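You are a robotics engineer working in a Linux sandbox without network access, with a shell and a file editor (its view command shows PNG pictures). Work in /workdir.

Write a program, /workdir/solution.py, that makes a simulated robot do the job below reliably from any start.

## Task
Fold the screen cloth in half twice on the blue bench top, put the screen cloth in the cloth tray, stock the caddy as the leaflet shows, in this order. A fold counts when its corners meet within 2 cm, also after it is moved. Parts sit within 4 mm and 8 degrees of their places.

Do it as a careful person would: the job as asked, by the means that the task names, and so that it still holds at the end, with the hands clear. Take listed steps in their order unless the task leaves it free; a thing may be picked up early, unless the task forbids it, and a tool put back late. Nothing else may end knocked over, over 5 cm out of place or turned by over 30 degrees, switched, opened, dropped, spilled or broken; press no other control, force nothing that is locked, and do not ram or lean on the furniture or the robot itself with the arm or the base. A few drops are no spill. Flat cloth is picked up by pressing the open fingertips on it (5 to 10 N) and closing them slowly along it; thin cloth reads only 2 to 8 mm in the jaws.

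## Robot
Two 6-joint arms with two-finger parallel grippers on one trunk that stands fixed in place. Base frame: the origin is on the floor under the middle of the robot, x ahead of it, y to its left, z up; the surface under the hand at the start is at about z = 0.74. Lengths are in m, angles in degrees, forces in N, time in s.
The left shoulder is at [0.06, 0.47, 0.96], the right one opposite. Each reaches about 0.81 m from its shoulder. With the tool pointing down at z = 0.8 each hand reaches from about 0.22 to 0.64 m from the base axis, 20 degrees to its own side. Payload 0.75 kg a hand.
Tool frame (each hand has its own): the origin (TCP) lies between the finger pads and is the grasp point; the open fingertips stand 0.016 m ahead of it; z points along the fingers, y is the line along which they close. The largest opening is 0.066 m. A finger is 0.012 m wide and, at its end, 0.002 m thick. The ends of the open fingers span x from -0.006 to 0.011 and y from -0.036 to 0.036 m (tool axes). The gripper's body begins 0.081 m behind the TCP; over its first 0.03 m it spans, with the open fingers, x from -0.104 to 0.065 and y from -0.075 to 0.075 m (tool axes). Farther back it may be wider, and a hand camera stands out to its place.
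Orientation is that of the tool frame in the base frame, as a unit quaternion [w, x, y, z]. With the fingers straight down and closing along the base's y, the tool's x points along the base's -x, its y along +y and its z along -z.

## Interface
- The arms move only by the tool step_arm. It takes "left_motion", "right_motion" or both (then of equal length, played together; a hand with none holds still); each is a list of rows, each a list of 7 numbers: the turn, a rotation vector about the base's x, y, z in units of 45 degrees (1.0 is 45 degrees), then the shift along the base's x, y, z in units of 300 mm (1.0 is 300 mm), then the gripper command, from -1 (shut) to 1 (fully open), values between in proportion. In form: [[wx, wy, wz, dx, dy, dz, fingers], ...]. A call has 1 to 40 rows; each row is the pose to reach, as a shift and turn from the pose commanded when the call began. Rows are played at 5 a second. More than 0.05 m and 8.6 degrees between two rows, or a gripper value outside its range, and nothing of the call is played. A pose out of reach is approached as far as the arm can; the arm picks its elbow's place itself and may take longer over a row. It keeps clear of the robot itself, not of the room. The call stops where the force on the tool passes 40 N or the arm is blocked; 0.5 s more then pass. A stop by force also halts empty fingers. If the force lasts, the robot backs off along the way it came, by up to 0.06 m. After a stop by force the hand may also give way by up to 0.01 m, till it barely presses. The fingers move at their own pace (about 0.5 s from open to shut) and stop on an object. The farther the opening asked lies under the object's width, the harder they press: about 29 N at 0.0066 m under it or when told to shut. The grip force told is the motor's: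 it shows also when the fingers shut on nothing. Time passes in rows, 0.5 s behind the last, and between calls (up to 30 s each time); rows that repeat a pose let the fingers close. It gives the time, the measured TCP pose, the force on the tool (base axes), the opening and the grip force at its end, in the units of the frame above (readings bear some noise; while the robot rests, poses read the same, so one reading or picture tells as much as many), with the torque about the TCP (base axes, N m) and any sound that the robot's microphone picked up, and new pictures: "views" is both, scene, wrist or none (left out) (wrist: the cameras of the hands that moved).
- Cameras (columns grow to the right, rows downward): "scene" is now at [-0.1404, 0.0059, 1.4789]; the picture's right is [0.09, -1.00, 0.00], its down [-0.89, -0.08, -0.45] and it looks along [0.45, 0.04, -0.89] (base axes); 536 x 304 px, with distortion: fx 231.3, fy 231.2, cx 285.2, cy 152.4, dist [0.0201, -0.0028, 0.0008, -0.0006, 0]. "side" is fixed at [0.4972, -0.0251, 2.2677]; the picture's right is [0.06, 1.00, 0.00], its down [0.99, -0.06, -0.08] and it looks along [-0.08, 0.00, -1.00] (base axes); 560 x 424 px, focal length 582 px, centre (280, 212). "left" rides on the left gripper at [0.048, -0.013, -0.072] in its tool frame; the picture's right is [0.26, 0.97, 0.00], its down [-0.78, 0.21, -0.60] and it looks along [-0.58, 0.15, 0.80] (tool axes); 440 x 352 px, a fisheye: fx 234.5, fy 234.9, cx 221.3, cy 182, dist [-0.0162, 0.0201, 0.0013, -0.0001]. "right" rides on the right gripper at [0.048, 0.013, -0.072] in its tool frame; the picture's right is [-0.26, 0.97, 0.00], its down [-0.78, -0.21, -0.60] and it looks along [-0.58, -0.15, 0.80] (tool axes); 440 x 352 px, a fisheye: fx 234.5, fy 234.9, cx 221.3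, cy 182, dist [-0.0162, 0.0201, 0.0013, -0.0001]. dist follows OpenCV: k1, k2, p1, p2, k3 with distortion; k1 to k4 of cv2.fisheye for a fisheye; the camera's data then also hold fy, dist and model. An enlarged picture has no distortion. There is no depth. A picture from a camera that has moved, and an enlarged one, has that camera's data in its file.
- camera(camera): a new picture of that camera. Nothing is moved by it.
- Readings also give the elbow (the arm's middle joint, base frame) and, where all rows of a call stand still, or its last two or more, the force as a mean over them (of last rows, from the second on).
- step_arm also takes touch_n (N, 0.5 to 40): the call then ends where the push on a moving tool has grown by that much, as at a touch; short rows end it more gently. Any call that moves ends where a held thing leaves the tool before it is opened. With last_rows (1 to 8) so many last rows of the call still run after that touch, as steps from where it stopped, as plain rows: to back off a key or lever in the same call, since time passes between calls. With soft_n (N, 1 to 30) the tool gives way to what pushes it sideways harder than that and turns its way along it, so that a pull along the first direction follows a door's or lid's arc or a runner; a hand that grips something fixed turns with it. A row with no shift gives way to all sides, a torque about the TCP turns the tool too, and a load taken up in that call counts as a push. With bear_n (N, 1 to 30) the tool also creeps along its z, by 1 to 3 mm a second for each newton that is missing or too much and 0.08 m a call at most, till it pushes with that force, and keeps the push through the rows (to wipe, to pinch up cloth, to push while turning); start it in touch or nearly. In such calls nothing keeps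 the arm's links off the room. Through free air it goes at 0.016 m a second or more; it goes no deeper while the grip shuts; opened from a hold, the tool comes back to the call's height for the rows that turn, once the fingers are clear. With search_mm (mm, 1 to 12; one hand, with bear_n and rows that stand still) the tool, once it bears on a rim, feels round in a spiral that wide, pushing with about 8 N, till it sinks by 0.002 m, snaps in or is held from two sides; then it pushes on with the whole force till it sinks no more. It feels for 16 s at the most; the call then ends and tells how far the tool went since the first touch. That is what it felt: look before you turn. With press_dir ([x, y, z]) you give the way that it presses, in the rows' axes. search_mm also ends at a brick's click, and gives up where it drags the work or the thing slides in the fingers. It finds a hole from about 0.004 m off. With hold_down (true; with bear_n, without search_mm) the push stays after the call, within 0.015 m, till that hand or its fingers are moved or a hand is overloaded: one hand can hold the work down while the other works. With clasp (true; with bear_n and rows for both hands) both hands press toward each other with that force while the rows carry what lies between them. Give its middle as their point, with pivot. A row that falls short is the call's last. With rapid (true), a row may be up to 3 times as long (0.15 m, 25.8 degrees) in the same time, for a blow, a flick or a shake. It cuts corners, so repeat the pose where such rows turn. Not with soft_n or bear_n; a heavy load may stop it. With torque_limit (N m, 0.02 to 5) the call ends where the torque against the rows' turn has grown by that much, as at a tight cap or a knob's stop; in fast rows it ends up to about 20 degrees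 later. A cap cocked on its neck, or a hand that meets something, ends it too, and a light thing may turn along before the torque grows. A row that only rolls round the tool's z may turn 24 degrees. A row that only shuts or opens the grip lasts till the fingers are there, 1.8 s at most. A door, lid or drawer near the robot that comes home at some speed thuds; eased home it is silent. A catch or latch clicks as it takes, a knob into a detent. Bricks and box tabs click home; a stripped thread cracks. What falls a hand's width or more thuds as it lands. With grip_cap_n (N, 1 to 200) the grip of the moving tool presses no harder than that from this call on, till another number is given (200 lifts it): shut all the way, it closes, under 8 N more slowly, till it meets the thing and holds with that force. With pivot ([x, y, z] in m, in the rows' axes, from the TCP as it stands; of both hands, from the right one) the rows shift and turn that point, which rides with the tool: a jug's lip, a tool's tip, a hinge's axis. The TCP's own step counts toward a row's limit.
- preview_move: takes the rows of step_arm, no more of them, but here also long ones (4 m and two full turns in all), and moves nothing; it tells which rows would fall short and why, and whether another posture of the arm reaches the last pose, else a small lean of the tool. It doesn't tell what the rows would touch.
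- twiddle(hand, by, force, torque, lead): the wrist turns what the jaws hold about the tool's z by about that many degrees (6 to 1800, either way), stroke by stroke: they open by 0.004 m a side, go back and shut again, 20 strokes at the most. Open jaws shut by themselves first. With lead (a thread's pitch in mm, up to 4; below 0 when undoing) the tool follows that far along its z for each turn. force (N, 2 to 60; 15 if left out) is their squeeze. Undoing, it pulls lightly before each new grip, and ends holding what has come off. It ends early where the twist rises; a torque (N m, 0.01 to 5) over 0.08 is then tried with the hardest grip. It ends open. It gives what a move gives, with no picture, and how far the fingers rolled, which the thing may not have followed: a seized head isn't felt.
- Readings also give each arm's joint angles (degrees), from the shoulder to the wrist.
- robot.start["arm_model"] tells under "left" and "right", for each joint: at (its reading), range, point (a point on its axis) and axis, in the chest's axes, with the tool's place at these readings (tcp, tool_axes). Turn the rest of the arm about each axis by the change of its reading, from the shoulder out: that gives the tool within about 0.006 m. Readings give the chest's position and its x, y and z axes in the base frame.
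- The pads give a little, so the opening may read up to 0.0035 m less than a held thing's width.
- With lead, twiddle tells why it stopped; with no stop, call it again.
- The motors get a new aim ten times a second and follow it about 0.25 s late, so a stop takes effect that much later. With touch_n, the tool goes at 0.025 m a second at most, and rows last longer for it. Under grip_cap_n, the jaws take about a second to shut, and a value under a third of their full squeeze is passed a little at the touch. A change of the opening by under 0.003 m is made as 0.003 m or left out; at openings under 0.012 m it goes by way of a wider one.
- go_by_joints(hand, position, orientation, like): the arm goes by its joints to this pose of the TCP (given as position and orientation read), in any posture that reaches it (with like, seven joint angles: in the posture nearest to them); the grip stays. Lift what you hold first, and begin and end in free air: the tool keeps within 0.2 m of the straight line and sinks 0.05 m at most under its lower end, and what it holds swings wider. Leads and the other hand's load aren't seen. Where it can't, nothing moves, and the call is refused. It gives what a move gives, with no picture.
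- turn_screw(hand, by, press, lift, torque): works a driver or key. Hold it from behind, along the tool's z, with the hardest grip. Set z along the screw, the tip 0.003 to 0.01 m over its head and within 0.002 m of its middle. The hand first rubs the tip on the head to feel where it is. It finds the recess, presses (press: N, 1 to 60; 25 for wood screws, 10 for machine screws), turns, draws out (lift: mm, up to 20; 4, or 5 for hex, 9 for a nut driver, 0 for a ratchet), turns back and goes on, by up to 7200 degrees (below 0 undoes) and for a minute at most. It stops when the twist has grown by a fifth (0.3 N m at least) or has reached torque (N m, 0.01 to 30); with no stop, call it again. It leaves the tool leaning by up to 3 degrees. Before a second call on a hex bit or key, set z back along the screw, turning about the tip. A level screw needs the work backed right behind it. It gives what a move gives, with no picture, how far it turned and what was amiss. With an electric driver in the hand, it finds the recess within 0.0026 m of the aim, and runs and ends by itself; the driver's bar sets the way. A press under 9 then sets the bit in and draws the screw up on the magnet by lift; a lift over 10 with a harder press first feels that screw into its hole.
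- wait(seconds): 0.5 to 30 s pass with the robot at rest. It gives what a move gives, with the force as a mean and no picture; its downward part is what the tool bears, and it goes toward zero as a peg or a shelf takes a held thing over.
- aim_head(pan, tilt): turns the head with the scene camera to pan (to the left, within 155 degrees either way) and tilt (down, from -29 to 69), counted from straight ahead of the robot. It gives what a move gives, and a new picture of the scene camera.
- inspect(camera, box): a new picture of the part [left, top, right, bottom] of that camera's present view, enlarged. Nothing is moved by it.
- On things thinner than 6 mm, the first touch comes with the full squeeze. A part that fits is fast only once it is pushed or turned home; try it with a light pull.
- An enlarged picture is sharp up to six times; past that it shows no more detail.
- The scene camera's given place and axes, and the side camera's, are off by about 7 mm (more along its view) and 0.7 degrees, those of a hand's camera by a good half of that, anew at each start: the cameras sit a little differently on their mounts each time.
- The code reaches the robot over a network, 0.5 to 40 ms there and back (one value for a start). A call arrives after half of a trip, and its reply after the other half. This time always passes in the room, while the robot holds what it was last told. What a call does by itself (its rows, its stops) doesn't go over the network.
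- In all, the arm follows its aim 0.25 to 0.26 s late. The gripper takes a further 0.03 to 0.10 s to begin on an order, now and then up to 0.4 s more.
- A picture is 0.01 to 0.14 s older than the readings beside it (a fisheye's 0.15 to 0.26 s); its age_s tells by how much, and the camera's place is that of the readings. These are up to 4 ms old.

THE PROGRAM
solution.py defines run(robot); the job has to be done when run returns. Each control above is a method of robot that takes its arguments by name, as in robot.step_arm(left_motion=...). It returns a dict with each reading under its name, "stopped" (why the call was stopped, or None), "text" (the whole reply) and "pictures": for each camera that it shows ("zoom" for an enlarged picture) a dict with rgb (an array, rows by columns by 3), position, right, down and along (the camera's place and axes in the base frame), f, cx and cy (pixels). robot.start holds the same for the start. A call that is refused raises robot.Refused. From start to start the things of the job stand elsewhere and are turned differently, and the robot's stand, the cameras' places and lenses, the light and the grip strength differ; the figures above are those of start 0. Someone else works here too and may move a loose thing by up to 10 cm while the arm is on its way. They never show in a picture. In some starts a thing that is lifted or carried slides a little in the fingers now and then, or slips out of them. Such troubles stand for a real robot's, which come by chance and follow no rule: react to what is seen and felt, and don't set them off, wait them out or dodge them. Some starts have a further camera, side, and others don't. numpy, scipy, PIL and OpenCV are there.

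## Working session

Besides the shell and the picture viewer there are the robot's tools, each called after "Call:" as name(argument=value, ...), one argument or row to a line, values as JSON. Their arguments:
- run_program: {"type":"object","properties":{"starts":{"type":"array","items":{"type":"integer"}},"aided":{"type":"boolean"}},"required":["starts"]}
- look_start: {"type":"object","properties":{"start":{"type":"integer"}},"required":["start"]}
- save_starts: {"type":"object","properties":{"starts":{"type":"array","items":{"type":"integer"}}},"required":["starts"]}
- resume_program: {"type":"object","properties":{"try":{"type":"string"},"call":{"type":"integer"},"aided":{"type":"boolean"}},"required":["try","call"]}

Start 0 reads:
time_s: 0.0
left_position: [0.2874, 0.0388, 1.0522]
left_orientation: [-0.003, 0.001, 1.0, 0.005]
left_force: [0.0, -0.8, -0.1]
left_ft_torque: [0.04, -0.06, 0.01]
left_finger_gap: 0.066
left_grip_force: 0.1
left_joint angles: [62.2, 28.4, 0.0, 50.7, 0.1, 101.6, 62.1]
left_elbow: [0.151, 0.297, 1.195]
right_position: [0.364, -0.2549, 0.9831]
right_orientation: [-0.004, -0.001, 1.0, -0.004]
right_force: [0.5, 0.3, 0.0]
right_ft_torque: [-0.01, 0.01, 0.02]
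right_finger_gap: 0.066
right_grip_force: 0.1
right_joint angles: [35.3, 4.6, 0.0, 99.2, 0.0, 76.9, 35.1]
right_elbow: [0.1279, -0.422, 1.2541]
chest position: [0.0001, 0.0, 0.96]
chest axes: [[1.0, 0.0, 0.0], [0.0, 1.0, 0.0], [0.0, 0.0, 1.0]]
head pan, tilt: [5.1, 63.0]
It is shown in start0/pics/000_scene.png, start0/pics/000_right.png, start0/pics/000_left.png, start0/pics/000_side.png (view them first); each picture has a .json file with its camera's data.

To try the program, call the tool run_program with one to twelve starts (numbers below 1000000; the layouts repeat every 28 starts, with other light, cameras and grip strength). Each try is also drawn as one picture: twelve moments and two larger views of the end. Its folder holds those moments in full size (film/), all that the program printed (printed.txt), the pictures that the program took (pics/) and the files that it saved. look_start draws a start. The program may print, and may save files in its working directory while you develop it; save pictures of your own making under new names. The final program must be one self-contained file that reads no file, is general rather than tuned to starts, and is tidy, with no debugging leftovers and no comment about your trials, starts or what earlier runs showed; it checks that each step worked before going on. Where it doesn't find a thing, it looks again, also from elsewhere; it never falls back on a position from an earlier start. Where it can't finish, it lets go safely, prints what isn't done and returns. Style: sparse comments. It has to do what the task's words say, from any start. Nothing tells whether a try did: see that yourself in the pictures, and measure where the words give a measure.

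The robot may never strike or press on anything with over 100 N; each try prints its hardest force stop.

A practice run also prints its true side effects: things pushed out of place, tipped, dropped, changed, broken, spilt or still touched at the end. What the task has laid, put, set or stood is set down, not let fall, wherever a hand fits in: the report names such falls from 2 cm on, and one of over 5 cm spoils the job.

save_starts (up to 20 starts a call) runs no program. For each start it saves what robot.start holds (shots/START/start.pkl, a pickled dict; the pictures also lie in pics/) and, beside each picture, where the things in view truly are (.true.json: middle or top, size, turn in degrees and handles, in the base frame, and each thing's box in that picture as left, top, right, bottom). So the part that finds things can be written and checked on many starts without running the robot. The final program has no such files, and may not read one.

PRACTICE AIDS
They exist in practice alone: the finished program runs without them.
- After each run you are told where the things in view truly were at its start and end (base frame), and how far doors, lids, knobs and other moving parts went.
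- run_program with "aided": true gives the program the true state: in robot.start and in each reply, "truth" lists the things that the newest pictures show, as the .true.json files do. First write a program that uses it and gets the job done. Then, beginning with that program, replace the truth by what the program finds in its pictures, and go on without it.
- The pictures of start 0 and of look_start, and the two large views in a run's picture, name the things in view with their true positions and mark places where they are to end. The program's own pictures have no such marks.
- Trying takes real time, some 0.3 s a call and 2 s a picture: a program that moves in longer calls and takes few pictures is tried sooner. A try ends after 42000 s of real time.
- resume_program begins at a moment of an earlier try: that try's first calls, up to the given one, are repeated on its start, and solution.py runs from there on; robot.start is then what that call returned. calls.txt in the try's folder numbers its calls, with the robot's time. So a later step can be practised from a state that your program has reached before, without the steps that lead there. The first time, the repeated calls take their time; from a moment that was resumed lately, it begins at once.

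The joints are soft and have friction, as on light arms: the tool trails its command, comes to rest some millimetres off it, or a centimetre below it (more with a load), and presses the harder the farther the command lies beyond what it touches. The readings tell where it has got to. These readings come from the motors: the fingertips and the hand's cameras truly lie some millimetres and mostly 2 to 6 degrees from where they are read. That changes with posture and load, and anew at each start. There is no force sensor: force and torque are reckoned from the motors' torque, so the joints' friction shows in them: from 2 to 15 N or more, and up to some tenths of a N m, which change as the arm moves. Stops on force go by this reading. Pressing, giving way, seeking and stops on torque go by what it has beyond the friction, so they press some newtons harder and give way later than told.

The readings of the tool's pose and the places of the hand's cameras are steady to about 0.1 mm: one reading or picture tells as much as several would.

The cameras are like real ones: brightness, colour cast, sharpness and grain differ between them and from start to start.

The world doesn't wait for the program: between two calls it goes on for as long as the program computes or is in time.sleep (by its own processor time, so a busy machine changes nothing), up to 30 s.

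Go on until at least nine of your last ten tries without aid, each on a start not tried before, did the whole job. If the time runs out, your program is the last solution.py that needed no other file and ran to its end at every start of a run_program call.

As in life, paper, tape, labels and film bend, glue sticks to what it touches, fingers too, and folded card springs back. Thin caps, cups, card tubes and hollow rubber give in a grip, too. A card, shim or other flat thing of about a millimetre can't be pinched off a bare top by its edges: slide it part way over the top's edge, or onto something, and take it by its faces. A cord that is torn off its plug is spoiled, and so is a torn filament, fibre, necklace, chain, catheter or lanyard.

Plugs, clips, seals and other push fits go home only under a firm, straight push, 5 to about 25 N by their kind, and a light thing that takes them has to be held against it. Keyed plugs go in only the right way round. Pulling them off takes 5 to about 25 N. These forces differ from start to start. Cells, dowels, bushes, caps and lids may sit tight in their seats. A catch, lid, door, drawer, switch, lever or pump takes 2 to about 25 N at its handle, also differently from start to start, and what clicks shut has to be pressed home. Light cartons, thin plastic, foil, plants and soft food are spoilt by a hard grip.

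```bash
cd /workdir; ls -laR . | head -50; for f in start0/pics/*.json; do echo $f; cat $f; echo; done; nproc; free -g; python3 -V
```

```text
.:
total 16
drwxr-xr-x  4 agent agent 4096 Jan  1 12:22 .
drwxr-xr-x 22 root  root  4096 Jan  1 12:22 ..
drwxr-xr-x  2 agent agent 4096 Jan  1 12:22 pics
drwxr-xr-x  3 agent agent 4096 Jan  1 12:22 start0

./pics:
total 8
drwxr-xr-x 2 agent agent 4096 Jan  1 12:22 .
drwxr-xr-x 4 agent agent 4096 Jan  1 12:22 ..

./start0:
total 12
drwxr-xr-x 3 agent agent 4096 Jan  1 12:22 .
drwxr-xr-x 4 agent agent 4096 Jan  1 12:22 ..
drwxr-xr-x 2 agent agent 4096 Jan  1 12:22 pics

./start0/pics:
total 1028
drwxr-xr-x 2 agent agent   4096 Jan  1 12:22 .
drwxr-xr-x 3 agent agent   4096 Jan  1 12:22 ..
-rw-r--r-- 1 agent agent    275 Jan  1  1970 000_left.json
-rw-r--r-- 1 agent agent 210529 Jan  1  1970 000_left.png
-rw-r--r-- 1 agent agent    278 Jan  1  1970 000_right.json
-rw-r--r-- 1 agent agent 236890 Jan  1  1970 000_right.png
-rw-r--r-- 1 agent agent    275 Jan  1  1970 000_scene.json
-rw-r--r-- 1 agent agent 228136 Jan  1  1970 000_scene.png
-rw-r--r-- 1 agent agent    197 Jan  1  1970 000_side.json
-rw-r--r-- 1 agent agent 347830 Jan  1  1970 000_side.png
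start0/pics/000_left.json
{"position": [0.2395, 0.0259, 1.1246], "right": [-0.2557, 0.9667, 0.0121], "down": [0.7795, 0.1988, 0.5941], "along": [0.5719, 0.1614, -0.8042], "f": 234.5, "cx": 221.3, "cy": 182.0, "fy": 234.9, "dist": [-0.0162, 0.0201, 0.0013, -0.0001], "model": "fisheye", "age_s": 0.233}
start0/pics/000_right.json
{"position": [0.3178, -0.2419, 1.0558], "right": [0.2534, 0.9673, -0.0083], "down": [0.7814, -0.1995, 0.5912], "along": [0.5703, -0.1563, -0.8065], "f": 234.5, "cx": 221.3, "cy": 182.0, "fy": 234.9, "dist": [-0.0162, 0.0201, 0.0013, -0.0001], "model": "fisheye", "age_s": 0.213}
start0/pics/000_scene.json
{"position": [-0.1404, 0.0059, 1.4789], "right": [0.0886, -0.9961, 0.0], "down": [-0.8875, -0.079, -0.454], "along": [0.4522, 0.0402, -0.891], "f": 231.3, "cx": 285.2, "cy": 152.4, "fy": 231.2, "dist": [0.0201, -0.0028, 0.0008, -0.0006, 0], "model": "radial", "age_s": 0.044}
start0/pics/000_side.json
{"position": [0.4972, -0.0251, 2.2677], "right": [0.056, 0.9984, 0.0], "down": [0.9949, -0.0558, -0.0843], "along": [-0.0842, 0.0047, -0.9964], "f": 582.5, "cx": 280.0, "cy": 212.0, "age_s": 0.111}
2
               total        used        free      shared  buff/cache   available
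Mem:               3           0           3           0           0           3
Swap:              0           0           0
Python 3.13.15
```

View /workdir/start0/pics/000_scene.png

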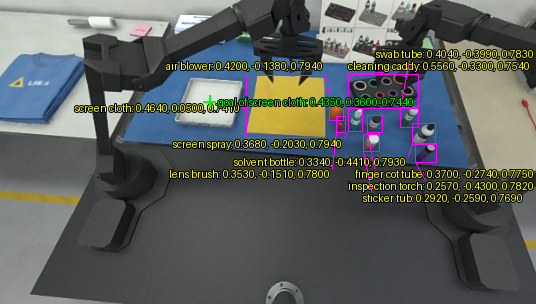

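View /workdir/start0/pics/000_side.png

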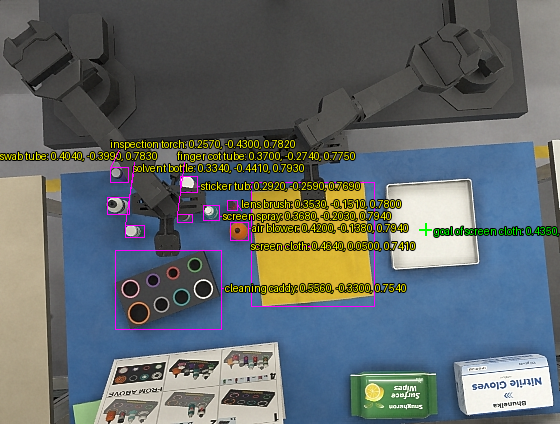

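View /workdir/start0/pics/000_left.png

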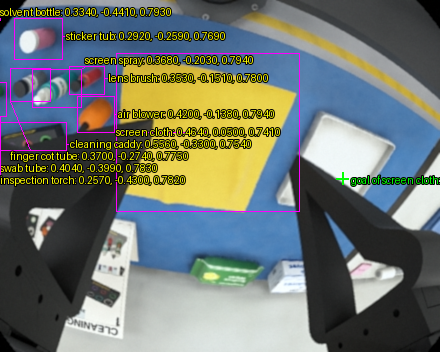

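View /workdir/start0/pics/000_right.png

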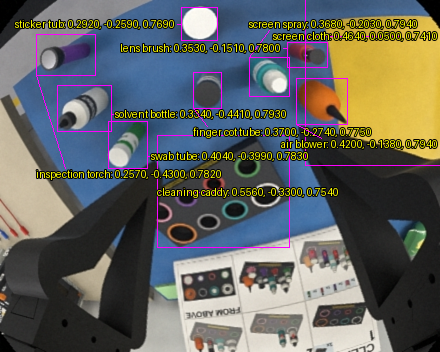

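Call:
save_starts(
  starts=[0,1,2,3,4,5,6,7,8,9,10,11,12,13,14,15,16,17,18,19],
)

```text
shots/0: start.pkl, pics/000_scene.true.json, pics/000_right.true.json, pics/000_left.true.json, pics/000_side.true.json
shots/1: start.pkl, pics/000_scene.true.json, pics/000_right.true.json, pics/000_left.true.json, pics/000_side.true.json
shots/2: start.pkl, pics/000_scene.true.json, pics/000_right.true.json, pics/000_left.true.json, pics/000_side.true.json
shots/3: start.pkl, pics/000_scene.true.json, pics/000_right.true.json, pics/000_left.true.json, pics/000_side.true.json
shots/4: start.pkl, pics/000_scene.true.json, pics/000_right.true.json, pics/000_left.true.json, pics/000_side.true.json
shots/5: start.pkl, pics/000_scene.true.json, pics/000_right.true.json, pics/000_left.true.json, pics/000_side.true.json
shots/6: start.pkl, pics/000_scene.true.json, pics/000_right.true.json, pics/000_left.true.json, pics/000_side.true.json
shots/7: start.pkl, pics/000_scene.true.json, pics/000_right.true.json, pics/000_left.true.json, pics/000_side.true.json
shots/8: start.pkl, pics/000_scene.true.json, pics/000_right.true.json, pics/000_left.true.json, pics/000_side.true.json
shots/9: start.pkl, pics/000_scene.true.json, pics/000_right.true.json, pics/000_left.true.json, pics/000_side.true.json
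shots/10: start.pkl, pics/000_scene.true.json, pics/000_right.true.json, pics/000_left.true.json, pics/000_side.true.json
shots/11: start.pkl, pics/000_scene.true.json, pics/000_right.true.json, pics/000_left.true.json, pics/000_side.true.json
shots/12: start.pkl, pics/000_scene.true.json, pics/000_right.true.json, pics/000_left.true.json, pics/000_side.true.json
shots/13: start.pkl, pics/000_scene.true.json, pics/000_right.true.json, pics/000_left.true.json, pics/000_side.true.json
shots/14: start.pkl, pics/000_scene.true.json, pics/000_right.true.json, pics/000_left.true.json, pics/000_side.true.json
shots/15: start.pkl, pics/000_scene.true.json, pics/000_right.true.json, pics/000_left.true.json, pics/000_side.true.json
shots/16: start.pkl, pics/000_scene.true.json, pics/000_right.true.json, pics/000_left.true.json, pics/000_side.true.json
shots/17: start.pkl, pics/000_scene.true.json, pics/000_right.true.json, pics/000_left.true.json, pics/000_side.true.json
shots/18: start.pkl, pics/000_scene.true.json, pics/000_right.true.json, pics/000_left.true.json, pics/000_side.true.json
shots/19: start.pkl, pics/000_scene.true.json, pics/000_right.true.json, pics/000_left.true.json, pics/000_side.true.json
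```

```bash
cd /workdir; ls -R shots | head -40
```

```text
shots:
0
1
10
11
12
13
14
15
16
17
18
19
2
3
4
5
6
7
8
9

shots/0:
pics
start.pkl

shots/0/pics:
000_left.json
000_left.png
000_left.true.json
000_right.json
000_right.png
000_right.true.json
000_scene.json
000_scene.png
000_scene.true.json
000_side.json
000_side.png
000_side.true.json
```

Call:
save_starts(
  starts=[20,21,22,23,24,25,26,27],
)

```text
shots/20: start.pkl, pics/000_scene.true.json, pics/000_right.true.json, pics/000_left.true.json, pics/000_side.true.json
shots/21: start.pkl, pics/000_scene.true.json, pics/000_right.true.json, pics/000_left.true.json, pics/000_side.true.json
shots/22: start.pkl, pics/000_scene.true.json, pics/000_right.true.json, pics/000_left.true.json, pics/000_side.true.json
shots/23: start.pkl, pics/000_scene.true.json, pics/000_right.true.json, pics/000_left.true.json, pics/000_side.true.json
shots/24: start.pkl, pics/000_scene.true.json, pics/000_right.true.json, pics/000_left.true.json, pics/000_side.true.json
shots/25: start.pkl, pics/000_scene.true.json, pics/000_right.true.json, pics/000_left.true.json, pics/000_side.true.json
shots/26: start.pkl, pics/000_scene.true.json, pics/000_right.true.json, pics/000_left.true.json, pics/000_side.true.json
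shots/27: start.pkl, pics/000_scene.true.json, pics/000_right.true.json, pics/000_left.true.json, pics/000_side.true.json
```

```bash
cd /workdir; cat shots/0/pics/000_scene.true.json; echo; python3 -c "
import pickle
s=pickle.load(open('shots/0/start.pkl','rb'))
for k,v in s.items():
    if k=='pictures':
        for c,p in v.items(): print(c,{a:(b.shape if hasattr(b,'shape') and a=='rgb' else b) for a,b in p.items()})
    else: print(k,':',v)
"; python3 -c "import cv2,scipy,numpy;print(cv2.__version__,scipy.__version__,numpy.__version__)"; pip list 2>/dev/null
```

```text
{"time_s": 0.0, "things": [{"name": "screen cloth", "centre": [0.464, 0.05, 0.741], "corners": [[0.616, -0.091, 0.742], [0.608, 0.198, 0.741], [0.311, 0.196, 0.741], [0.317, -0.102, 0.741]], "top_z": 0.75, "own_corners": [[0.311, 0.196, 0.741], [0.317, -0.102, 0.741], [0.616, -0.091, 0.742], [0.608, 0.198, 0.741]], "lies_open": 1.0, "box": [246, 75, 325, 137]}, {"name": "blue bench top", "top": [0.585, 0.025, 0.74], "size": [1.24, 0.69], "yaw": -90.0}, {"name": "cloth tray inside", "top": [0.435, 0.36, 0.744], "size": [0.212, 0.212], "yaw": -90.0}, {"name": "cleaning caddy", "centre": [0.556, -0.33, 0.754], "size": [0.24, 0.125, 0.028], "yaw": -74.0, "tilt": 0, "foot_top_z": [0.74, 0.768], "box": [348, 74, 418, 108]}, {"name": "solvent bottle", "centre": [0.334, -0.441, 0.793], "size": [0.038, 0.038, 0.106], "yaw": -14.0, "tilt": 0, "foot_top_z": [0.74, 0.846], "box": [412, 123, 435, 144]}, {"name": "screen spray", "centre": [0.368, -0.203, 0.794], "size": [0.032, 0.032, 0.108], "yaw": -9.0, "tilt": 0, "foot_top_z": [0.74, 0.848], "box": [348, 108, 362, 131]}, {"name": "finger cot tube", "centre": [0.37, -0.274, 0.775], "size": [0.03, 0.03, 0.07], "yaw": 73.0, "tilt": 0, "foot_top_z": [0.74, 0.81],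 "box": [367, 115, 382, 132]}, {"name": "air blower", "centre": [0.42, -0.138, 0.794], "size": [0.044, 0.044, 0.108], "yaw": -169.0, "tilt": 0, "foot_top_z": [0.74, 0.848], "box": [329, 97, 343, 120]}, {"name": "swab tube", "centre": [0.404, -0.399, 0.783], "size": [0.027, 0.027, 0.086], "yaw": 125.0, "tilt": 0, "foot_top_z": [0.74, 0.826], "box": [400, 107, 418, 127]}, {"name": "lens brush", "centre": [0.353, -0.151, 0.78], "size": [0.021, 0.021, 0.08], "yaw": 36.0, "tilt": 0, "foot_top_z": [0.74, 0.82], "box": [336, 116, 345, 132]}, {"name": "inspection torch", "centre": [0.257, -0.43, 0.782], "size": [0.028, 0.028, 0.084], "yaw": -157.0, "tilt": 0, "foot_top_z": [0.74, 0.824], "box": [415, 143, 436, 162]}, {"name": "sticker tub", "centre": [0.292, -0.259, 0.769], "size": [0.036, 0.036, 0.058], "yaw": 70.0, "tilt": 0, "foot_top_z": [0.74, 0.798], "box": [363, 134, 379, 151]}]}
stopped : None
text : time_s: 0.0
left_position: [0.2874, 0.0388, 1.0522]
left_orientation: [-0.003, 0.001, 1.0, 0.005]
left_force: [0.0, -0.8, -0.1]
left_ft_torque: [0.04, -0.06, 0.01]
left_finger_gap: 0.066
left_grip_force: 0.1
left_joint angles: [62.2, 28.4, 0.0, 50.7, 0.1, 101.6, 62.1]
left_elbow: [0.151, 0.297, 1.195]
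right_position: [0.364, -0.2549, 0.9831]
right_orientation: [-0.004, -0.001, 1.0, -0.004]
right_force: [0.5, 0.3, 0.0]
right_ft_torque: [-0.01, 0.01, 0.02]
right_finger_gap: 0.066
right_grip_force: 0.1
right_joint angles: [35.3, 4.6, 0.0, 99.2, 0.0, 76.9, 35.1]
right_elbow: [0.1279, -0.422, 1.2541]
chest position: [0.0001, 0.0, 0.96]
chest axes: [[1.0, 0.0, 0.0], [0.0, 1.0, 0.0], [0.0, 0.0, 1.0]]
head pan, tilt: [5.1, 63.0]
time_s : 0.0
left_position : [0.2874, 0.0388, 1.0522]
left_orientation : [-0.003, 0.001, 1.0, 0.005]
left_force : [0.0, -0.8, -0.1]
left_ft_torque : [0.04, -0.06, 0.01]
left_finger_gap : 0.066
left_grip_force : 0.1
left_joint angles : [62.2, 28.4, 0.0, 50.7, 0.1, 101.6, 62.1]
left_elbow : [0.151, 0.297, 1.195]
right_position : [0.364, -0.2549, 0.9831]
right_orientation : [-0.004, -0.001, 1.0, -0.004]
right_force : [0.5, 0.3, 0.0]
right_ft_torque : [-0.01, 0.01, 0.02]
right_finger_gap : 0.066
right_grip_force : 0.1
right_joint angles : [35.3, 4.6, 0.0, 99.2, 0.0, 76.9, 35.1]
right_elbow : [0.1279, -0.422, 1.2541]
chest position : [0.0001, 0.0, 0.96]
chest axes : [[1.0, 0.0, 0.0], [0.0, 1.0, 0.0], [0.0, 0.0, 1.0]]
head pan, tilt : [5.1, 63.0]
scene {'position': array([-0.1404,  0.0059,  1.4789]), 'right': array([ 0.0886, -0.9961,  0.    ]), 'down': array([-0.8875, -0.079 , -0.454 ]), 'along': array([ 0.4522,  0.0402, -0.891 ]), 'f': 231.3, 'cx': 285.2, 'cy': 152.4, 'fy': 231.2, 'dist': array([ 0.0201, -0.0028,  0.0008, -0.0006,  0.    ]), 'model': 'radial', 'age_s': 0.044, 'rgb': (304, 536, 3)}
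right {'position': array([ 0.3178, -0.2419,  1.0558]), 'right': array([ 0.2534,  0.9673, -0.0083]), 'down': array([ 0.7814, -0.1995,  0.5912]), 'along': array([ 0.5703, -0.1563, -0.8065]), 'f': 234.5, 'cx': 221.3, 'cy': 182.0, 'fy': 234.9, 'dist': array([-0.0162,  0.0201,  0.0013, -0.0001]), 'model': 'fisheye', 'age_s': 0.213, 'rgb': (352, 440, 3)}
left {'position': array([0.2395, 0.0259, 1.1246]), 'right': array([-0.2557,  0.9667,  0.0121]), 'down': array([0.7795, 0.1988, 0.5941]), 'along': array([ 0.5719,  0.1614, -0.8042]), 'f': 234.5, 'cx': 221.3, 'cy': 182.0, 'fy': 234.9, 'dist': array([-0.0162,  0.0201,  0.0013, -0.0001]), 'model': 'fisheye', 'age_s': 0.233, 'rgb': (352, 440, 3)}
side {'position': array([ 0.4972, -0.0251,  2.2677]), 'right': array([0.056 , 0.9984, 0.    ]), 'down': array([ 0.9949, -0.0558, -0.0843]), 'along': array([-0.0842,  0.0047, -0.9964]), 'f': 582.5, 'cx': 280.0, 'cy': 212.0, 'age_s': 0.111, 'rgb': (424, 560, 3)}
arm_model : {'left': {'at': [62.15, 28.44, 0.0, 50.71, 0.05, 101.56, 62.06], 'range': [[-175.0, 175.0], [-104.0, 70.0], [0.0, 0.0], [2.0, 178.0], [-175.0, 175.0], [-105.0, 126.0], [-175.0, 175.0]], 'point': [[0.06, 0.47, -0.048], [0.06, 0.47, 0.0], [0.06, 0.47, 0.0], [0.1512, 0.2974, 0.2354], [0.243, 0.1237, 0.2731], [0.2888, 0.0368, 0.2919], [0.2881, 0.0379, 0.1871]], 'axis': [[0.0, 0.0, -1.0], [0.8842, 0.4671, 0.0], [0.0, 0.0, 0.0], [0.8842, 0.4671, 0.0], [-0.4588, 0.8684, -0.1882], [0.8843, 0.467, -0.0009], [0.0066, -0.0105, 0.9999]], 'slides': [False, False, False, False, False, False, False], 'tcp': [0.2876, 0.0389, 0.0922], 'tool_axes': [[-1.0, 0.001, 0.0058], [0.001, 0.9999, 0.0105], [-0.0058, 0.0105, -0.9999]]}, 'right': {'at': [35.3, 4.55, 0.0, 99.23, -0.02, 76.87, 35.14], 'range': [[-175.0, 175.0], [-104.0, 70.0], [0.0, 0.0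], [2.0, 178.0], [-175.0, 175.0], [-105.0, 126.0], [-175.0, 175.0]], 'point': [[0.06, -0.47, -0.0481], [0.06, -0.47, 0.0], [0.06, -0.47, 0.0], [0.1279, -0.4219, 0.2943], [0.2864, -0.3097, 0.2467], [0.3657, -0.2535, 0.2229], [0.3647, -0.2543, 0.1181]], 'axis': [[0.0, 0.0, 1.0], [-0.5779, 0.8161, 0.0], [0.0, 0.0, 0.0], [-0.5779, 0.8161, 0.0], [0.7926, 0.5613, -0.2382], [-0.578, 0.8161, -0.0003], [-0.0091, -0.0068, -0.9999]], 'slides': [False, False, False, False, False, False, False], 'tcp': [0.3639, -0.2549, 0.0231], 'tool_axes': [[-1.0, -0.0021, 0.0083], [-0.0022, 1.0, -0.0067], [-0.0083, -0.0068, -0.9999]]}}
4.12.0 1.16.1 2.3.5
```

```bash
cd /workdir; mkdir -p tools v; cat > tools/tab.py <<'E'
import json,glob,pickle,numpy as np
for s in range(28):
    T={}
    for f in glob.glob(f'shots/{s}/pics/*.true.json'):
        for t in json.load(open(f))['things']: T[t['name']]=t
    st=pickle.load(open(f'shots/{s}/start.pkl','rb'))
    print('==',s,list(st['pictures']),st['left_position'],st['right_position'],st['head pan, tilt'],st['chest position'],st['pictures']['scene']['position'], 'sh',st['arm_model']['left']['point'][1])
    for n,t in T.items():
        if n=='screen cloth': print('  ',n,t['centre'],t['own_corners'])
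        elif 'top' in t: print('  ',n,t['top'],t['size'],t['yaw'])
        elif n=='cleaning caddy': print('  ',n,t['centre'],t['size'],t['yaw'])
    print('   ','; '.join(f"{n} {t['centre'][:2]}" for n,t in T.items() if 'centre' in t and n not in('screen cloth','cleaning caddy')))
E
python3 tools/tab.py
```

```text
== 0 ['scene', 'right', 'left', 'side'] [0.2874, 0.0388, 1.0522] [0.364, -0.2549, 0.9831] [5.1, 63.0] [0.0001, 0.0, 0.96] [-0.1404  0.0059  1.4789] sh [0.06, 0.47, 0.0]
   screen cloth [0.464, 0.05, 0.741] [[0.311, 0.196, 0.741], [0.317, -0.102, 0.741], [0.616, -0.091, 0.742], [0.608, 0.198, 0.741]]
   blue bench top [0.585, 0.025, 0.74] [1.24, 0.69] -90.0
   cloth tray inside [0.435, 0.36, 0.744] [0.212, 0.212] -90.0
   cleaning caddy [0.556, -0.33, 0.754] [0.24, 0.125, 0.028] -74.0
    solvent bottle [0.334, -0.441]; screen spray [0.368, -0.203]; finger cot tube [0.37, -0.274]; air blower [0.42, -0.138]; swab tube [0.404, -0.399]; lens brush [0.353, -0.151]; inspection torch [0.257, -0.43]; sticker tub [0.292, -0.259]
== 1 ['scene', 'right', 'left', 'side'] [0.346, 0.0762, 0.9938] [0.3426, -0.2395, 0.9978] [2.8, 44.9] [-0.0001, -0.0001, 0.96] [-0.1199  0.0042  1.5035] sh [0.06, 0.47, 0.0]
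   screen cloth [0.454, 0.068, 0.741] [[0.282, 0.191, 0.741], [0.33, -0.103, 0.741], [0.624, -0.05, 0.742], [0.576, 0.234, 0.741]]
   blue bench top [0.585, 0.025, 0.74] [1.24, 0.69] -90.0
   cloth tray inside [0.435, 0.36, 0.744] [0.212, 0.212] -90.0
   cleaning caddy [0.59, -0.249, 0.754] [0.24, 0.125, 0.028] -90.0
    solvent bottle [0.393, -0.485]; screen spray [0.276, -0.143]; finger cot tube [0.443, -0.18]; air blower [0.414, -0.249]; swab tube [0.472, -0.348]; lens brush [0.32, -0.318]; inspection torch [0.305, -0.407]; sticker tub [0.323, -0.252]; cloth tray [0.435, 0.36]
== 2 ['scene', 'right', 'left', 'side'] [0.3525, 0.0297, 0.9555] [0.4356, -0.3416, 1.0089] [1.7, 58.7] [-0.0001, -0.0, 0.9598] [-0.1347  0.0021  1.4841] sh [0.06, 0.47, 0.0]
   screen cloth [0.481, -0.008, 0.741] [[0.313, 0.12, 0.741], [0.352, -0.175, 0.741], [0.647, -0.131, 0.742], [0.608, 0.154, 0.741]]
   blue bench top [0.585, -0.025, 0.74] [1.24, 0.69] -90.0
   cloth tray inside [0.435, 0.31, 0.744] [0.212, 0.212] -90.0
   cleaning caddy [0.577, -0.279, 0.754] [0.24, 0.125, 0.028] -90.0
    solvent bottle [0.414, -0.362]; screen spray [0.302, -0.28]; finger cot tube [0.563, -0.492]; air blower [0.291, -0.413]; swab tube [0.467, -0.485]; lens brush [0.428, -0.276]; inspection torch [0.362, -0.579]; sticker tub [0.374, -0.207]; cloth tray [0.435, 0.31]; leaflet [0.816, -0.284]
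== 3 ['scene', 'right', 'left', 'side'] [0.352, 0.0393, 1.0128] [0.4011, -0.3505, 1.032] [-2.6, 42.1] [-0.0001, 0.0, 0.9599] [-0.1175 -0.0041  1.5076] sh [0.06, 0.47, 0.0]
   screen cloth [0.457, 0.018, 0.741] [[0.303, 0.163, 0.741], [0.311, -0.135, 0.741], [0.61, -0.122, 0.742], [0.6, 0.167, 0.741]]
   blue bench top [0.585, -0.025, 0.74] [1.24, 0.69] -90.0
   cloth tray inside [0.435, 0.31, 0.744] [0.212, 0.212] -90.0
   cleaning caddy [0.546, -0.325, 0.754] [0.24, 0.125, 0.028] -91.0
    solvent bottle [0.39, -0.497]; screen spray [0.364, -0.224]; finger cot tube [0.261, -0.328]; air blower [0.297, -0.207]; swab tube [0.43, -0.283]; lens brush [0.446, -0.42]; inspection torch [0.323, -0.293]; sticker tub [0.348, -0.408]; cloth tray [0.435, 0.31]; leaflet [0.792, -0.257]
== 4 ['scene', 'right', 'left', 'side'] [0.2824, 0.068, 1.044] [0.361, -0.2117, 1.0495] [-2.1, 53.5] [-0.0001, -0.0, 0.9601] [-0.1285 -0.0029  1.491 ] sh [0.06, 0.47, 0.0]
   screen cloth [0.408, 0.162, 0.741] [[0.249, 0.301, 0.741], [0.268, 0.004, 0.741], [0.566, 0.028, 0.742], [0.545, 0.316, 0.741]]
   blue bench top [0.535, 0.125, 0.74] [1.24, 0.69] -90.0
   cloth tray inside [0.385, 0.46, 0.744] [0.212, 0.212] -90.0
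   cleaning caddy [0.465, -0.237, 0.754] [0.24, 0.125, 0.028] -92.0
    solvent bottle [0.212, -0.112]; screen spray [0.48, -0.032]; finger cot tube [0.293, -0.414]; air blower [0.338, -0.203]; swab tube [0.289, -0.329]; lens brush [0.314, -0.14]; inspection torch [0.256, -0.038]; sticker tub [0.225, -0.371]; leaflet [0.702, -0.089]
== 5 ['scene', 'right', 'left', 'side'] [0.3521, 0.0378, 0.9948] [0.3393, -0.2923, 1.0818] [-2.8, 40.9] [0.0001, -0.0, 0.9599] [-0.1166 -0.0045  1.5096] sh [0.06, 0.47, 0.0]
   screen cloth [0.521, -0.015, 0.741] [[0.369, 0.131, 0.741], [0.374, -0.166, 0.741], [0.672, -0.156, 0.742], [0.665, 0.132, 0.741]]
   blue bench top [0.635, -0.025, 0.74] [1.24, 0.69] -90.0
   cloth tray inside [0.485, 0.31, 0.744] [0.212, 0.212] -90.0
   cleaning caddy [0.605, -0.385, 0.754] [0.24, 0.125, 0.028] -91.0
    solvent bottle [0.486, -0.205]; screen spray [0.385, -0.201]; finger cot tube [0.404, -0.441]; air blower [0.486, -0.332]; swab tube [0.344, -0.476]; lens brush [0.526, -0.542]; inspection torch [0.494, -0.4]; sticker tub [0.381, -0.376]; cloth tray [0.485, 0.31]
== 6 ['scene', 'right', 'left', 'side'] [0.3419, 0.0946, 1.0225] [0.3527, -0.2253, 1.0642] [-9.1, 54.7] [0.0001, 0.0, 0.9598] [-0.1309 -0.0122  1.4893] sh [0.06, 0.47, 0.0]
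   screen cloth [0.444, 0.119, 0.741] [[0.29, 0.263, 0.741], [0.299, -0.034, 0.741], [0.597, -0.02, 0.742], [0.587, 0.268, 0.741]]
   blue bench top [0.585, 0.075, 0.74] [1.24, 0.69] -90.0
   cloth tray inside [0.435, 0.41, 0.744] [0.212, 0.212] -90.0
   cleaning caddy [0.524, -0.254, 0.754] [0.24, 0.125, 0.028] -99.0
    solvent bottle [0.371, -0.22]; screen spray [0.424, -0.088]; finger cot tube [0.331, -0.1]; air blower [0.31, -0.399]; swab tube [0.398, -0.156]; lens brush [0.26, -0.294]; inspection torch [0.283, -0.069]; sticker tub [0.288, -0.167]; cloth tray [0.435, 0.41]
== 7 ['scene', 'right', 'left', 'side'] [0.3539, -0.0076, 0.9571] [0.3381, -0.3486, 1.0172] [1.9, 62.6] [0.0001, -0.0, 0.96] [-0.1397  0.0023  1.4794] sh [0.06, 0.47, 0.0]
   screen cloth [0.418, 0.014, 0.741] [[0.25, 0.142, 0.741], [0.289, -0.153, 0.741], [0.584, -0.109, 0.742], [0.545, 0.177, 0.741]]
   blue bench top [0.535, -0.025, 0.74] [1.24, 0.69] -90.0
   cloth tray inside [0.385, 0.31, 0.744] [0.212, 0.212] -90.0
   cleaning caddy [0.491, -0.402, 0.754] [0.24, 0.125, 0.028] -100.0
    solvent bottle [0.251, -0.336]; screen spray [0.341, -0.402]; finger cot tube [0.331, -0.223]; air blower [0.351, -0.326]; swab tube [0.206, -0.4]; lens brush [0.498, -0.223]; inspection torch [0.243, -0.488]; sticker tub [0.27, -0.187]; cloth tray [0.385, 0.31]
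== 8 ['scene', 'right', 'left', 'side'] [0.3514, 0.0398, 0.9567] [0.343, -0.2399, 1.0616] [0.5, 51.1] [0.0, -0.0, 0.96] [-1.2590e-01  6.0000e-04  1.4944e+00] sh [0.06, 0.47, 0.0]
   screen cloth [0.482, 0.098, 0.741] [[0.336, 0.251, 0.741], [0.329, -0.047, 0.741], [0.627, -0.049, 0.742], [0.632, 0.239, 0.741]]
   blue bench top [0.585, 0.075, 0.74] [1.24, 0.69] -90.0
   cloth tray inside [0.435, 0.41, 0.744] [0.212, 0.212] -90.0
   cleaning caddy [0.576, -0.251, 0.754] [0.24, 0.125, 0.028] -91.0
    solvent bottle [0.423, -0.086]; screen spray [0.421, -0.44]; finger cot tube [0.366, -0.113]; air blower [0.34, -0.398]; swab tube [0.439, -0.245]; lens brush [0.369, -0.183]; inspection torch [0.273, -0.37]; sticker tub [0.299, -0.183]; cloth tray [0.435, 0.41]
== 9 ['scene', 'right', 'left', 'side'] [0.3494, 0.0598, 1.0203] [0.3321, -0.2539, 1.0611] [-2.9, 58.3] [-0.0001, -0.0001, 0.9601] [-0.1343 -0.0036  1.4847] sh [0.06, 0.47, 0.0]
   screen cloth [0.484, 0.059, 0.741] [[0.342, 0.216, 0.741], [0.327, -0.082, 0.741], [0.625, -0.092, 0.742], [0.638, 0.196, 0.741]]
   blue bench top [0.585, 0.025, 0.74] [1.24, 0.69] -90.0
   cloth tray inside [0.435, 0.36, 0.744] [0.212, 0.212] -90.0
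   cleaning caddy [0.507, -0.409, 0.754] [0.24, 0.125, 0.028] -89.0
    solvent bottle [0.352, -0.357]; screen spray [0.339, -0.222]; finger cot tube [0.291, -0.343]; air blower [0.602, -0.226]; swab tube [0.274, -0.485]; lens brush [0.284, -0.113]; inspection torch [0.351, -0.512]; sticker tub [0.36, -0.143]; cloth tray [0.435, 0.36]
== 10 ['scene', 'right', 'left', 'side'] [0.2863, 0.0483, 1.0689] [0.3658, -0.2027, 0.9879] [-3.3, 58.1] [-0.0001, -0.0, 0.9602] [-0.1341 -0.0042  1.4848] sh [0.06, 0.47, 0.0]
   screen cloth [0.427, 0.119, 0.741] [[0.254, 0.241, 0.741], [0.304, -0.053, 0.741], [0.598, 0.002, 0.742], [0.548, 0.286, 0.741]]
   blue bench top [0.585, 0.075, 0.74] [1.24, 0.69] -90.0
   cloth tray inside [0.435, 0.41, 0.744] [0.212, 0.212] -90.0
   cleaning caddy [0.546, -0.3, 0.754] [0.24, 0.125, 0.028] 111.0
    solvent bottle [0.306, -0.212]; screen spray [0.442, -0.128]; finger cot tube [0.386, -0.201]; air blower [0.305, -0.398]; swab tube [0.361, -0.3]; lens brush [0.324, -0.114]; inspection torch [0.319, -0.469]; sticker tub [0.269, -0.044]
== 11 ['scene', 'right', 'left', 'side'] [0.3659, 0.2018, 1.0242] [0.2757, -0.0908, 1.0619] [1.6, 62.4] [-0.0002, -0.0001, 0.9601] [-0.1394  0.0019  1.4795] sh [0.06, 0.47, 0.0]
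   screen cloth [0.395, 0.195, 0.741] [[0.235, 0.333, 0.741], [0.256, 0.036, 0.741], [0.554, 0.062, 0.742], [0.531, 0.35, 0.741]]
   blue bench top [0.535, 0.175, 0.74] [1.24, 0.69] -90.0
   cloth tray inside [0.385, 0.51, 0.744] [0.212, 0.212] -90.0
   cleaning caddy [0.422, -0.049, 0.754] [0.24, 0.125, 0.028] -177.0
    solvent bottle [0.464, -0.297]; screen spray [0.249, -0.109]; finger cot tube [0.285, -0.393]; air blower [0.25, -0.183]; swab tube [0.261, -0.28]; lens brush [0.224, -0.006]; inspection torch [0.389, -0.315]; sticker tub [0.361, -0.199]; cloth tray [0.385, 0.51]
== 12 ['scene', 'right', 'left', 'side'] [0.3217, 0.1488, 1.03] [0.3569, -0.2175, 1.0214] [6.6, 51.4] [-0.0, -0.0001, 0.9601] [-0.1267  0.0092  1.4938] sh [0.06, 0.47, 0.0]
   screen cloth [0.349, 0.152, 0.741] [[0.192, 0.293, 0.741], [0.207, -0.004, 0.741], [0.505, 0.016, 0.742], [0.488, 0.304, 0.741]]
   blue bench top [0.535, 0.125, 0.74] [1.24, 0.69] -90.0
   cloth tray inside [0.385, 0.46, 0.744] [0.212, 0.212] -90.0
   cleaning caddy [0.508, -0.132, 0.754] [0.24, 0.125, 0.028] -95.0
    solvent bottle [0.233, -0.319]; screen spray [0.429, -0.371]; finger cot tube [0.327, -0.307]; air blower [0.236, -0.238]; swab tube [0.372, -0.219]; lens brush [0.336, -0.16]; inspection torch [0.222, -0.15]; sticker tub [0.344, -0.044]; leaflet [0.711, -0.136]; cloth tray [0.385, 0.46]
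== 13 ['scene', 'right', 'left', 'side'] [0.2864, 0.0478, 1.0831] [0.3542, -0.2229, 1.0616] [9.7, 60.4] [-0.0001, -0.0001, 0.96] [-0.1378  0.0119  1.482 ] sh [0.06, 0.47, 0.0]
   screen cloth [0.431, 0.151, 0.741] [[0.252, 0.264, 0.741], [0.317, -0.027, 0.741], [0.608, 0.043, 0.742], [0.543, 0.324, 0.741]]
   blue bench top [0.535, 0.125, 0.74] [1.24, 0.69] -90.0
   cloth tray inside [0.385, 0.46, 0.744] [0.212, 0.212] -90.0
   cleaning caddy [0.472, -0.172, 0.754] [0.24, 0.125, 0.028] -92.0
    solvent bottle [0.342, -0.077]; screen spray [0.337, -0.431]; finger cot tube [0.345, -0.168]; air blower [0.256, -0.334]; swab tube [0.23, -0.096]; lens brush [0.288, -0.23]; inspection torch [0.328, -0.281]; sticker tub [0.421, -0.399]
== 14 ['scene', 'right', 'left', 'side'] [0.334, 0.117, 1.0027] [0.3108, -0.17, 1.0481] [3.2, 55.0] [-0.0001, 0.0001, 0.9598] [-0.1303  0.0043  1.4889] sh [0.06, 0.47, 0.0]
   screen cloth [0.368, 0.153, 0.741] [[0.193, 0.272, 0.741], [0.248, -0.021, 0.741], [0.541, 0.039, 0.742], [0.486, 0.322, 0.741]]
   blue bench top [0.535, 0.125, 0.74] [1.24, 0.69] -90.0
   cloth tray inside [0.385, 0.46, 0.744] [0.212, 0.212] -90.0
   cleaning caddy [0.511, -0.208, 0.754] [0.24, 0.125, 0.028] -101.0
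    solvent bottle [0.384, -0.248]; screen spray [0.277, -0.182]; finger cot tube [0.344, -0.182]; air blower [0.362, -0.045]; swab tube [0.209, -0.012]; lens brush [0.224, -0.096]; inspection torch [0.318, -0.275]; sticker tub [0.383, -0.396]; cloth tray [0.385, 0.46]
== 15 ['scene', 'right', 'left', 'side'] [0.3526, 0.0271, 0.9555] [0.4337, -0.3771, 1.0175] [7.9, 55.8] [0.0001, 0.0, 0.9599] [-0.1319  0.0104  1.4879] sh [0.06, 0.47, 0.0]
   screen cloth [0.467, 0.057, 0.741] [[0.309, 0.198, 0.741], [0.325, -0.099, 0.741], [0.623, -0.078, 0.742], [0.606, 0.21, 0.741]]
   blue bench top [0.585, 0.025, 0.74] [1.24, 0.69] -90.0
   cloth tray inside [0.435, 0.36, 0.744] [0.212, 0.212] -90.0
   cleaning caddy [0.585, -0.282, 0.754] [0.24, 0.125, 0.028] -89.0
    solvent bottle [0.546, -0.467]; screen spray [0.347, -0.14]; finger cot tube [0.433, -0.196]; air blower [0.339, -0.456]; swab tube [0.383, -0.323]; lens brush [0.282, -0.281]; inspection torch [0.331, -0.317]; sticker tub [0.282, -0.205]; leaflet [0.766, -0.265]; cloth tray [0.435, 0.36]
== 16 ['scene', 'right', 'left', 'side'] [0.3486, 0.0623, 1.0015] [0.3893, -0.3175, 1.0104] [-6.3, 58.5] [-0.0002, 0.0, 0.96] [-0.1348 -0.0079  1.4844] sh [0.06, 0.47, 0.0]
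   screen cloth [0.413, 0.089, 0.741] [[0.252, 0.225, 0.741], [0.276, -0.071, 0.741], [0.573, -0.042, 0.742], [0.548, 0.245, 0.741]]
   blue bench top [0.585, 0.075, 0.74] [1.24, 0.69] -90.0
   cloth tray inside [0.435, 0.41, 0.744] [0.212, 0.212] -90.0
   cleaning caddy [0.533, -0.369, 0.754] [0.24, 0.125, 0.028] 97.0
    solvent bottle [0.293, -0.338]; screen spray [0.26, -0.239]; finger cot tube [0.279, -0.181]; air blower [0.379, -0.098]; swab tube [0.403, -0.449]; lens brush [0.349, -0.46]; inspection torch [0.447, -0.131]; sticker tub [0.381, -0.336]; leaflet [0.752, -0.184]; cloth tray [0.435, 0.41]
== 17 ['scene', 'right', 'left', 'side'] [0.3535, -0.0007, 0.9568] [0.3916, -0.4117, 1.0391] [-2.6, 53.0] [0.0, 0.0001, 0.96] [-0.1281 -0.0036  1.4917] sh [0.06, 0.47, 0.0]
   screen cloth [0.397, 0.068, 0.741] [[0.251, 0.221, 0.741], [0.243, -0.077, 0.741], [0.542, -0.08, 0.742], [0.548, 0.209, 0.741]]
   blue bench top [0.535, 0.025, 0.74] [1.24, 0.69] -90.0
   cloth tray inside [0.385, 0.36, 0.744] [0.212, 0.212] -90.0
   cleaning caddy [0.518, -0.411, 0.754] [0.24, 0.125, 0.028] -89.0
    solvent bottle [0.387, -0.519]; screen spray [0.293, -0.296]; finger cot tube [0.39, -0.396]; air blower [0.233, -0.199]; swab tube [0.442, -0.143]; lens brush [0.293, -0.406]; inspection torch [0.352, -0.225]; sticker tub [0.233, -0.339]; cloth tray [0.385, 0.36]
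== 18 ['scene', 'right', 'left', 'side'] [0.2802, 0.0765, 1.0473] [0.4486, -0.3776, 1.0] [-1.3, 55.1] [0.0001, -0.0001, 0.9601] [-0.1304 -0.0017  1.4888] sh [0.06, 0.47, 0.0]
   screen cloth [0.49, 0.107, 0.741] [[0.335, 0.251, 0.741], [0.345, -0.046, 0.741], [0.644, -0.032, 0.742], [0.632, 0.257, 0.741]]
   blue bench top [0.585, 0.075, 0.74] [1.24, 0.69] -90.0
   cloth tray inside [0.435, 0.41, 0.744] [0.212, 0.212] -90.0
   cleaning caddy [0.569, -0.259, 0.754] [0.24, 0.125, 0.028] -99.0
    solvent bottle [0.334, -0.462]; screen spray [0.4, -0.434]; finger cot tube [0.354, -0.286]; air blower [0.296, -0.357]; swab tube [0.342, -0.114]; lens brush [0.455, -0.205]; inspection torch [0.454, -0.121]; sticker tub [0.39, -0.174]; leaflet [0.784, -0.17]
== 19 ['scene', 'right', 'left', 'side'] [0.2796, 0.0781, 1.08] [0.3034, -0.1835, 1.0898] [-8.4, 58.0] [0.0001, -0.0002, 0.96] [-0.1346 -0.0107  1.485 ] sh [0.06, 0.47, 0.0]
   screen cloth [0.407, 0.12, 0.741] [[0.243, 0.253, 0.741], [0.273, -0.043, 0.741], [0.57, -0.008, 0.742], [0.539, 0.279, 0.741]]
   blue bench top [0.585, 0.075, 0.74] [1.24, 0.69] -90.0
   cloth tray inside [0.435, 0.41, 0.744] [0.212, 0.212] -90.0
   cleaning caddy [0.554, -0.308, 0.754] [0.24, 0.125, 0.028] -65.0
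    solvent bottle [0.398, -0.307]; screen spray [0.264, -0.337]; finger cot tube [0.329, -0.388]; air blower [0.293, -0.264]; swab tube [0.291, -0.1]; lens brush [0.447, -0.135]; inspection torch [0.368, -0.442]; sticker tub [0.385, -0.114]
== 20 ['scene', 'right', 'left', 'side'] [0.3455, 0.0799, 1.013] [0.3761, -0.3048, 1.0519] [5.1, 49.7] [0.0, 0.0, 0.9599] [-0.1248  0.0074  1.4962] sh [0.06, 0.47, 0.0]
   screen cloth [0.37, 0.07, 0.741] [[0.224, 0.223, 0.741], [0.217, -0.075, 0.741], [0.515, -0.077, 0.742], [0.52, 0.211, 0.741]]
   blue bench top [0.535, 0.025, 0.74] [1.24, 0.69] -90.0
   cloth tray inside [0.385, 0.36, 0.744] [0.212, 0.212] -90.0
   cleaning caddy [0.467, -0.262, 0.754] [0.24, 0.125, 0.028] 93.0
    solvent bottle [0.257, -0.424]; screen spray [0.313, -0.15]; finger cot tube [0.232, -0.357]; air blower [0.338, -0.209]; swab tube [0.231, -0.295]; lens brush [0.286, -0.298]; inspection torch [0.346, -0.378]; sticker tub [0.342, -0.321]; leaflet [0.695, -0.257]; cloth tray [0.385, 0.36]
== 21 ['scene', 'right', 'left', 'side'] [0.3177, 0.1576, 1.0667] [0.2805, -0.0733, 1.0398] [14.7, 55.2] [0.0001, -0.0001, 0.96] [-0.133   0.0194  1.4887] sh [0.06, 0.47, 0.0]
   screen cloth [0.412, 0.213, 0.741] [[0.248, 0.346, 0.741], [0.278, 0.05, 0.741], [0.575, 0.085, 0.742], [0.543, 0.372, 0.741]]
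   blue bench top [0.535, 0.175, 0.74] [1.24, 0.69] -90.0
   cloth tray inside [0.385, 0.51, 0.744] [0.212, 0.212] -90.0
   cleaning caddy [0.525, -0.125, 0.754] [0.24, 0.125, 0.028] -81.0
    solvent bottle [0.397, -0.008]; screen spray [0.332, -0.146]; finger cot tube [0.352, -0.213]; air blower [0.218, -0.168]; swab tube [0.284, -0.286]; lens brush [0.307, -0.069]; inspection torch [0.294, -0.206]; sticker tub [0.247, -0.035]
== 22 ['scene', 'right', 'left', 'side'] [0.3522, 0.0317, 0.9802] [0.367, -0.3217, 1.0646] [-1.4, 50.8] [0.0, 0.0002, 0.96] [-0.1255 -0.002   1.4948] sh [0.06, 0.47, 0.0]
   screen cloth [0.412, 0.011, 0.741] [[0.261, 0.159, 0.741], [0.263, -0.139, 0.741], [0.562, -0.132, 0.742], [0.558, 0.157, 0.741]]
   blue bench top [0.585, -0.025, 0.74] [1.24, 0.69] -90.0
   cloth tray inside [0.435, 0.31, 0.744] [0.212, 0.212] -90.0
   cleaning caddy [0.577, -0.285, 0.754] [0.24, 0.125, 0.028] -97.0
    solvent bottle [0.511, -0.472]; screen spray [0.366, -0.189]; finger cot tube [0.316, -0.332]; air blower [0.382, -0.337]; swab tube [0.463, -0.348]; lens brush [0.312, -0.475]; inspection torch [0.297, -0.263]; sticker tub [0.367, -0.267]; cloth tray [0.435, 0.31]
== 23 ['scene', 'right', 'left', 'side'] [0.2884, 0.0259, 1.0466] [0.3951, -0.289, 1.0696] [-10.6, 43.0] [-0.0001, -0.0, 0.9599] [-0.1196 -0.0163  1.5063] sh [0.06, 0.47, 0.0]
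   screen cloth [0.463, 0.1, 0.741] [[0.305, 0.24, 0.741], [0.322, -0.057, 0.741], [0.62, -0.035, 0.742], [0.601, 0.253, 0.741]]
   blue bench top [0.585, 0.075, 0.74] [1.24, 0.69] -90.0
   cloth tray inside [0.435, 0.41, 0.744] [0.212, 0.212] -90.0
   cleaning caddy [0.56, -0.219, 0.754] [0.24, 0.125, 0.028] 105.0
    solvent bottle [0.43, -0.216]; screen spray [0.321, -0.357]; finger cot tube [0.31, -0.087]; air blower [0.494, -0.399]; swab tube [0.383, -0.084]; lens brush [0.408, -0.307]; inspection torch [0.321, -0.161]; sticker tub [0.354, -0.228]
== 24 ['scene', 'right', 'left', 'side'] [0.346, 0.0734, 1.0006] [0.3569, -0.218, 1.0676] [-5.4, 52.1] [0.0001, 0.0001, 0.9602] [-0.1273 -0.0075  1.4929] sh [0.06, 0.47, 0.0]
   screen cloth [0.418, 0.116, 0.741] [[0.252, 0.246, 0.741], [0.287, -0.049, 0.741], [0.583, -0.01, 0.742], [0.547, 0.277, 0.741]]
   blue bench top [0.585, 0.075, 0.74] [1.24, 0.69] -90.0
   cloth tray inside [0.435, 0.41, 0.744] [0.212, 0.212] -90.0
   cleaning caddy [0.517, -0.223, 0.754] [0.24, 0.125, 0.028] -94.0
    solvent bottle [0.41, -0.301]; screen spray [0.412, -0.143]; finger cot tube [0.569, -0.433]; air blower [0.313, -0.419]; swab tube [0.369, -0.078]; lens brush [0.303, -0.341]; inspection torch [0.428, -0.394]; sticker tub [0.309, -0.232]; cloth tray [0.435, 0.41]
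== 25 ['scene', 'right', 'left', 'side'] [0.354, 0.0051, 0.9568] [0.4149, -0.3226, 1.0793] [6.7, 59.6] [-0.0001, 0.0001, 0.9602] [-0.1362  0.0084  1.483 ] sh [0.06, 0.47, 0.0]
   screen cloth [0.437, 0.023, 0.741] [[0.287, 0.172, 0.741], [0.287, -0.126, 0.741], [0.586, -0.121, 0.742], [0.584, 0.168, 0.741]]
   blue bench top [0.535, 0.025, 0.74] [1.24, 0.69] -90.0
   cloth tray inside [0.385, 0.36, 0.744] [0.212, 0.212] -90.0
   cleaning caddy [0.483, -0.249, 0.754] [0.24, 0.125, 0.028] 74.0
    solvent bottle [0.263, -0.158]; screen spray [0.26, -0.321]; finger cot tube [0.355, -0.44]; air blower [0.24, -0.394]; swab tube [0.279, -0.258]; lens brush [0.348, -0.358]; inspection torch [0.37, -0.501]; sticker tub [0.337, -0.151]; cloth tray [0.385, 0.36]; leaflet [0.746, -0.27]
== 26 ['scene', 'right', 'left', 'side'] [0.3538, 0.0157, 1.0072] [0.4196, -0.3383, 1.0399] [4.6, 59.2] [-0.0001, -0.0, 0.9601] [-0.1356  0.0057  1.4834] sh [0.06, 0.47, 0.0]
   screen cloth [0.482, 0.06, 0.741] [[0.323, 0.198, 0.741], [0.343, -0.098, 0.741], [0.64, -0.073, 0.742], [0.619, 0.214, 0.741]]
   blue bench top [0.635, 0.025, 0.74] [1.24, 0.69] -90.0
   cloth tray inside [0.485, 0.36, 0.744] [0.212, 0.212] -90.0
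   cleaning caddy [0.604, -0.38, 0.754] [0.24, 0.125, 0.028] 75.0
    solvent bottle [0.412, -0.305]; screen spray [0.473, -0.381]; finger cot tube [0.458, -0.194]; air blower [0.422, -0.475]; swab tube [0.301, -0.421]; lens brush [0.645, -0.109]; inspection torch [0.476, -0.254]; sticker tub [0.372, -0.154]
== 27 ['scene', 'right', 'left', 'side'] [0.354, 0.0028, 0.9556] [0.3182, -0.3723, 1.005] [3.1, 64.5] [0.0002, 0.0, 0.9602] [-0.1423  0.0035  1.4771] sh [0.06, 0.47, 0.0]
   screen cloth [0.394, 0.067, 0.741] [[0.219, 0.186, 0.741], [0.274, -0.107, 0.741], [0.567, -0.047, 0.742], [0.512, 0.236, 0.741]]
   blue bench top [0.535, 0.025, 0.74] [1.24, 0.69] -90.0
   cloth tray inside [0.385, 0.36, 0.744] [0.212, 0.212] -90.0
   cleaning caddy [0.486, -0.272, 0.754] [0.24, 0.125, 0.028] -84.0
    solvent bottle [0.353, -0.366]; screen spray [0.224, -0.494]; finger cot tube [0.303, -0.444]; air blower [0.4, -0.517]; swab tube [0.355, -0.255]; lens brush [0.351, -0.315]; inspection torch [0.328, -0.171]; sticker tub [0.22, -0.246]; leaflet [0.713, -0.184]; cloth tray [0.385, 0.36]
```

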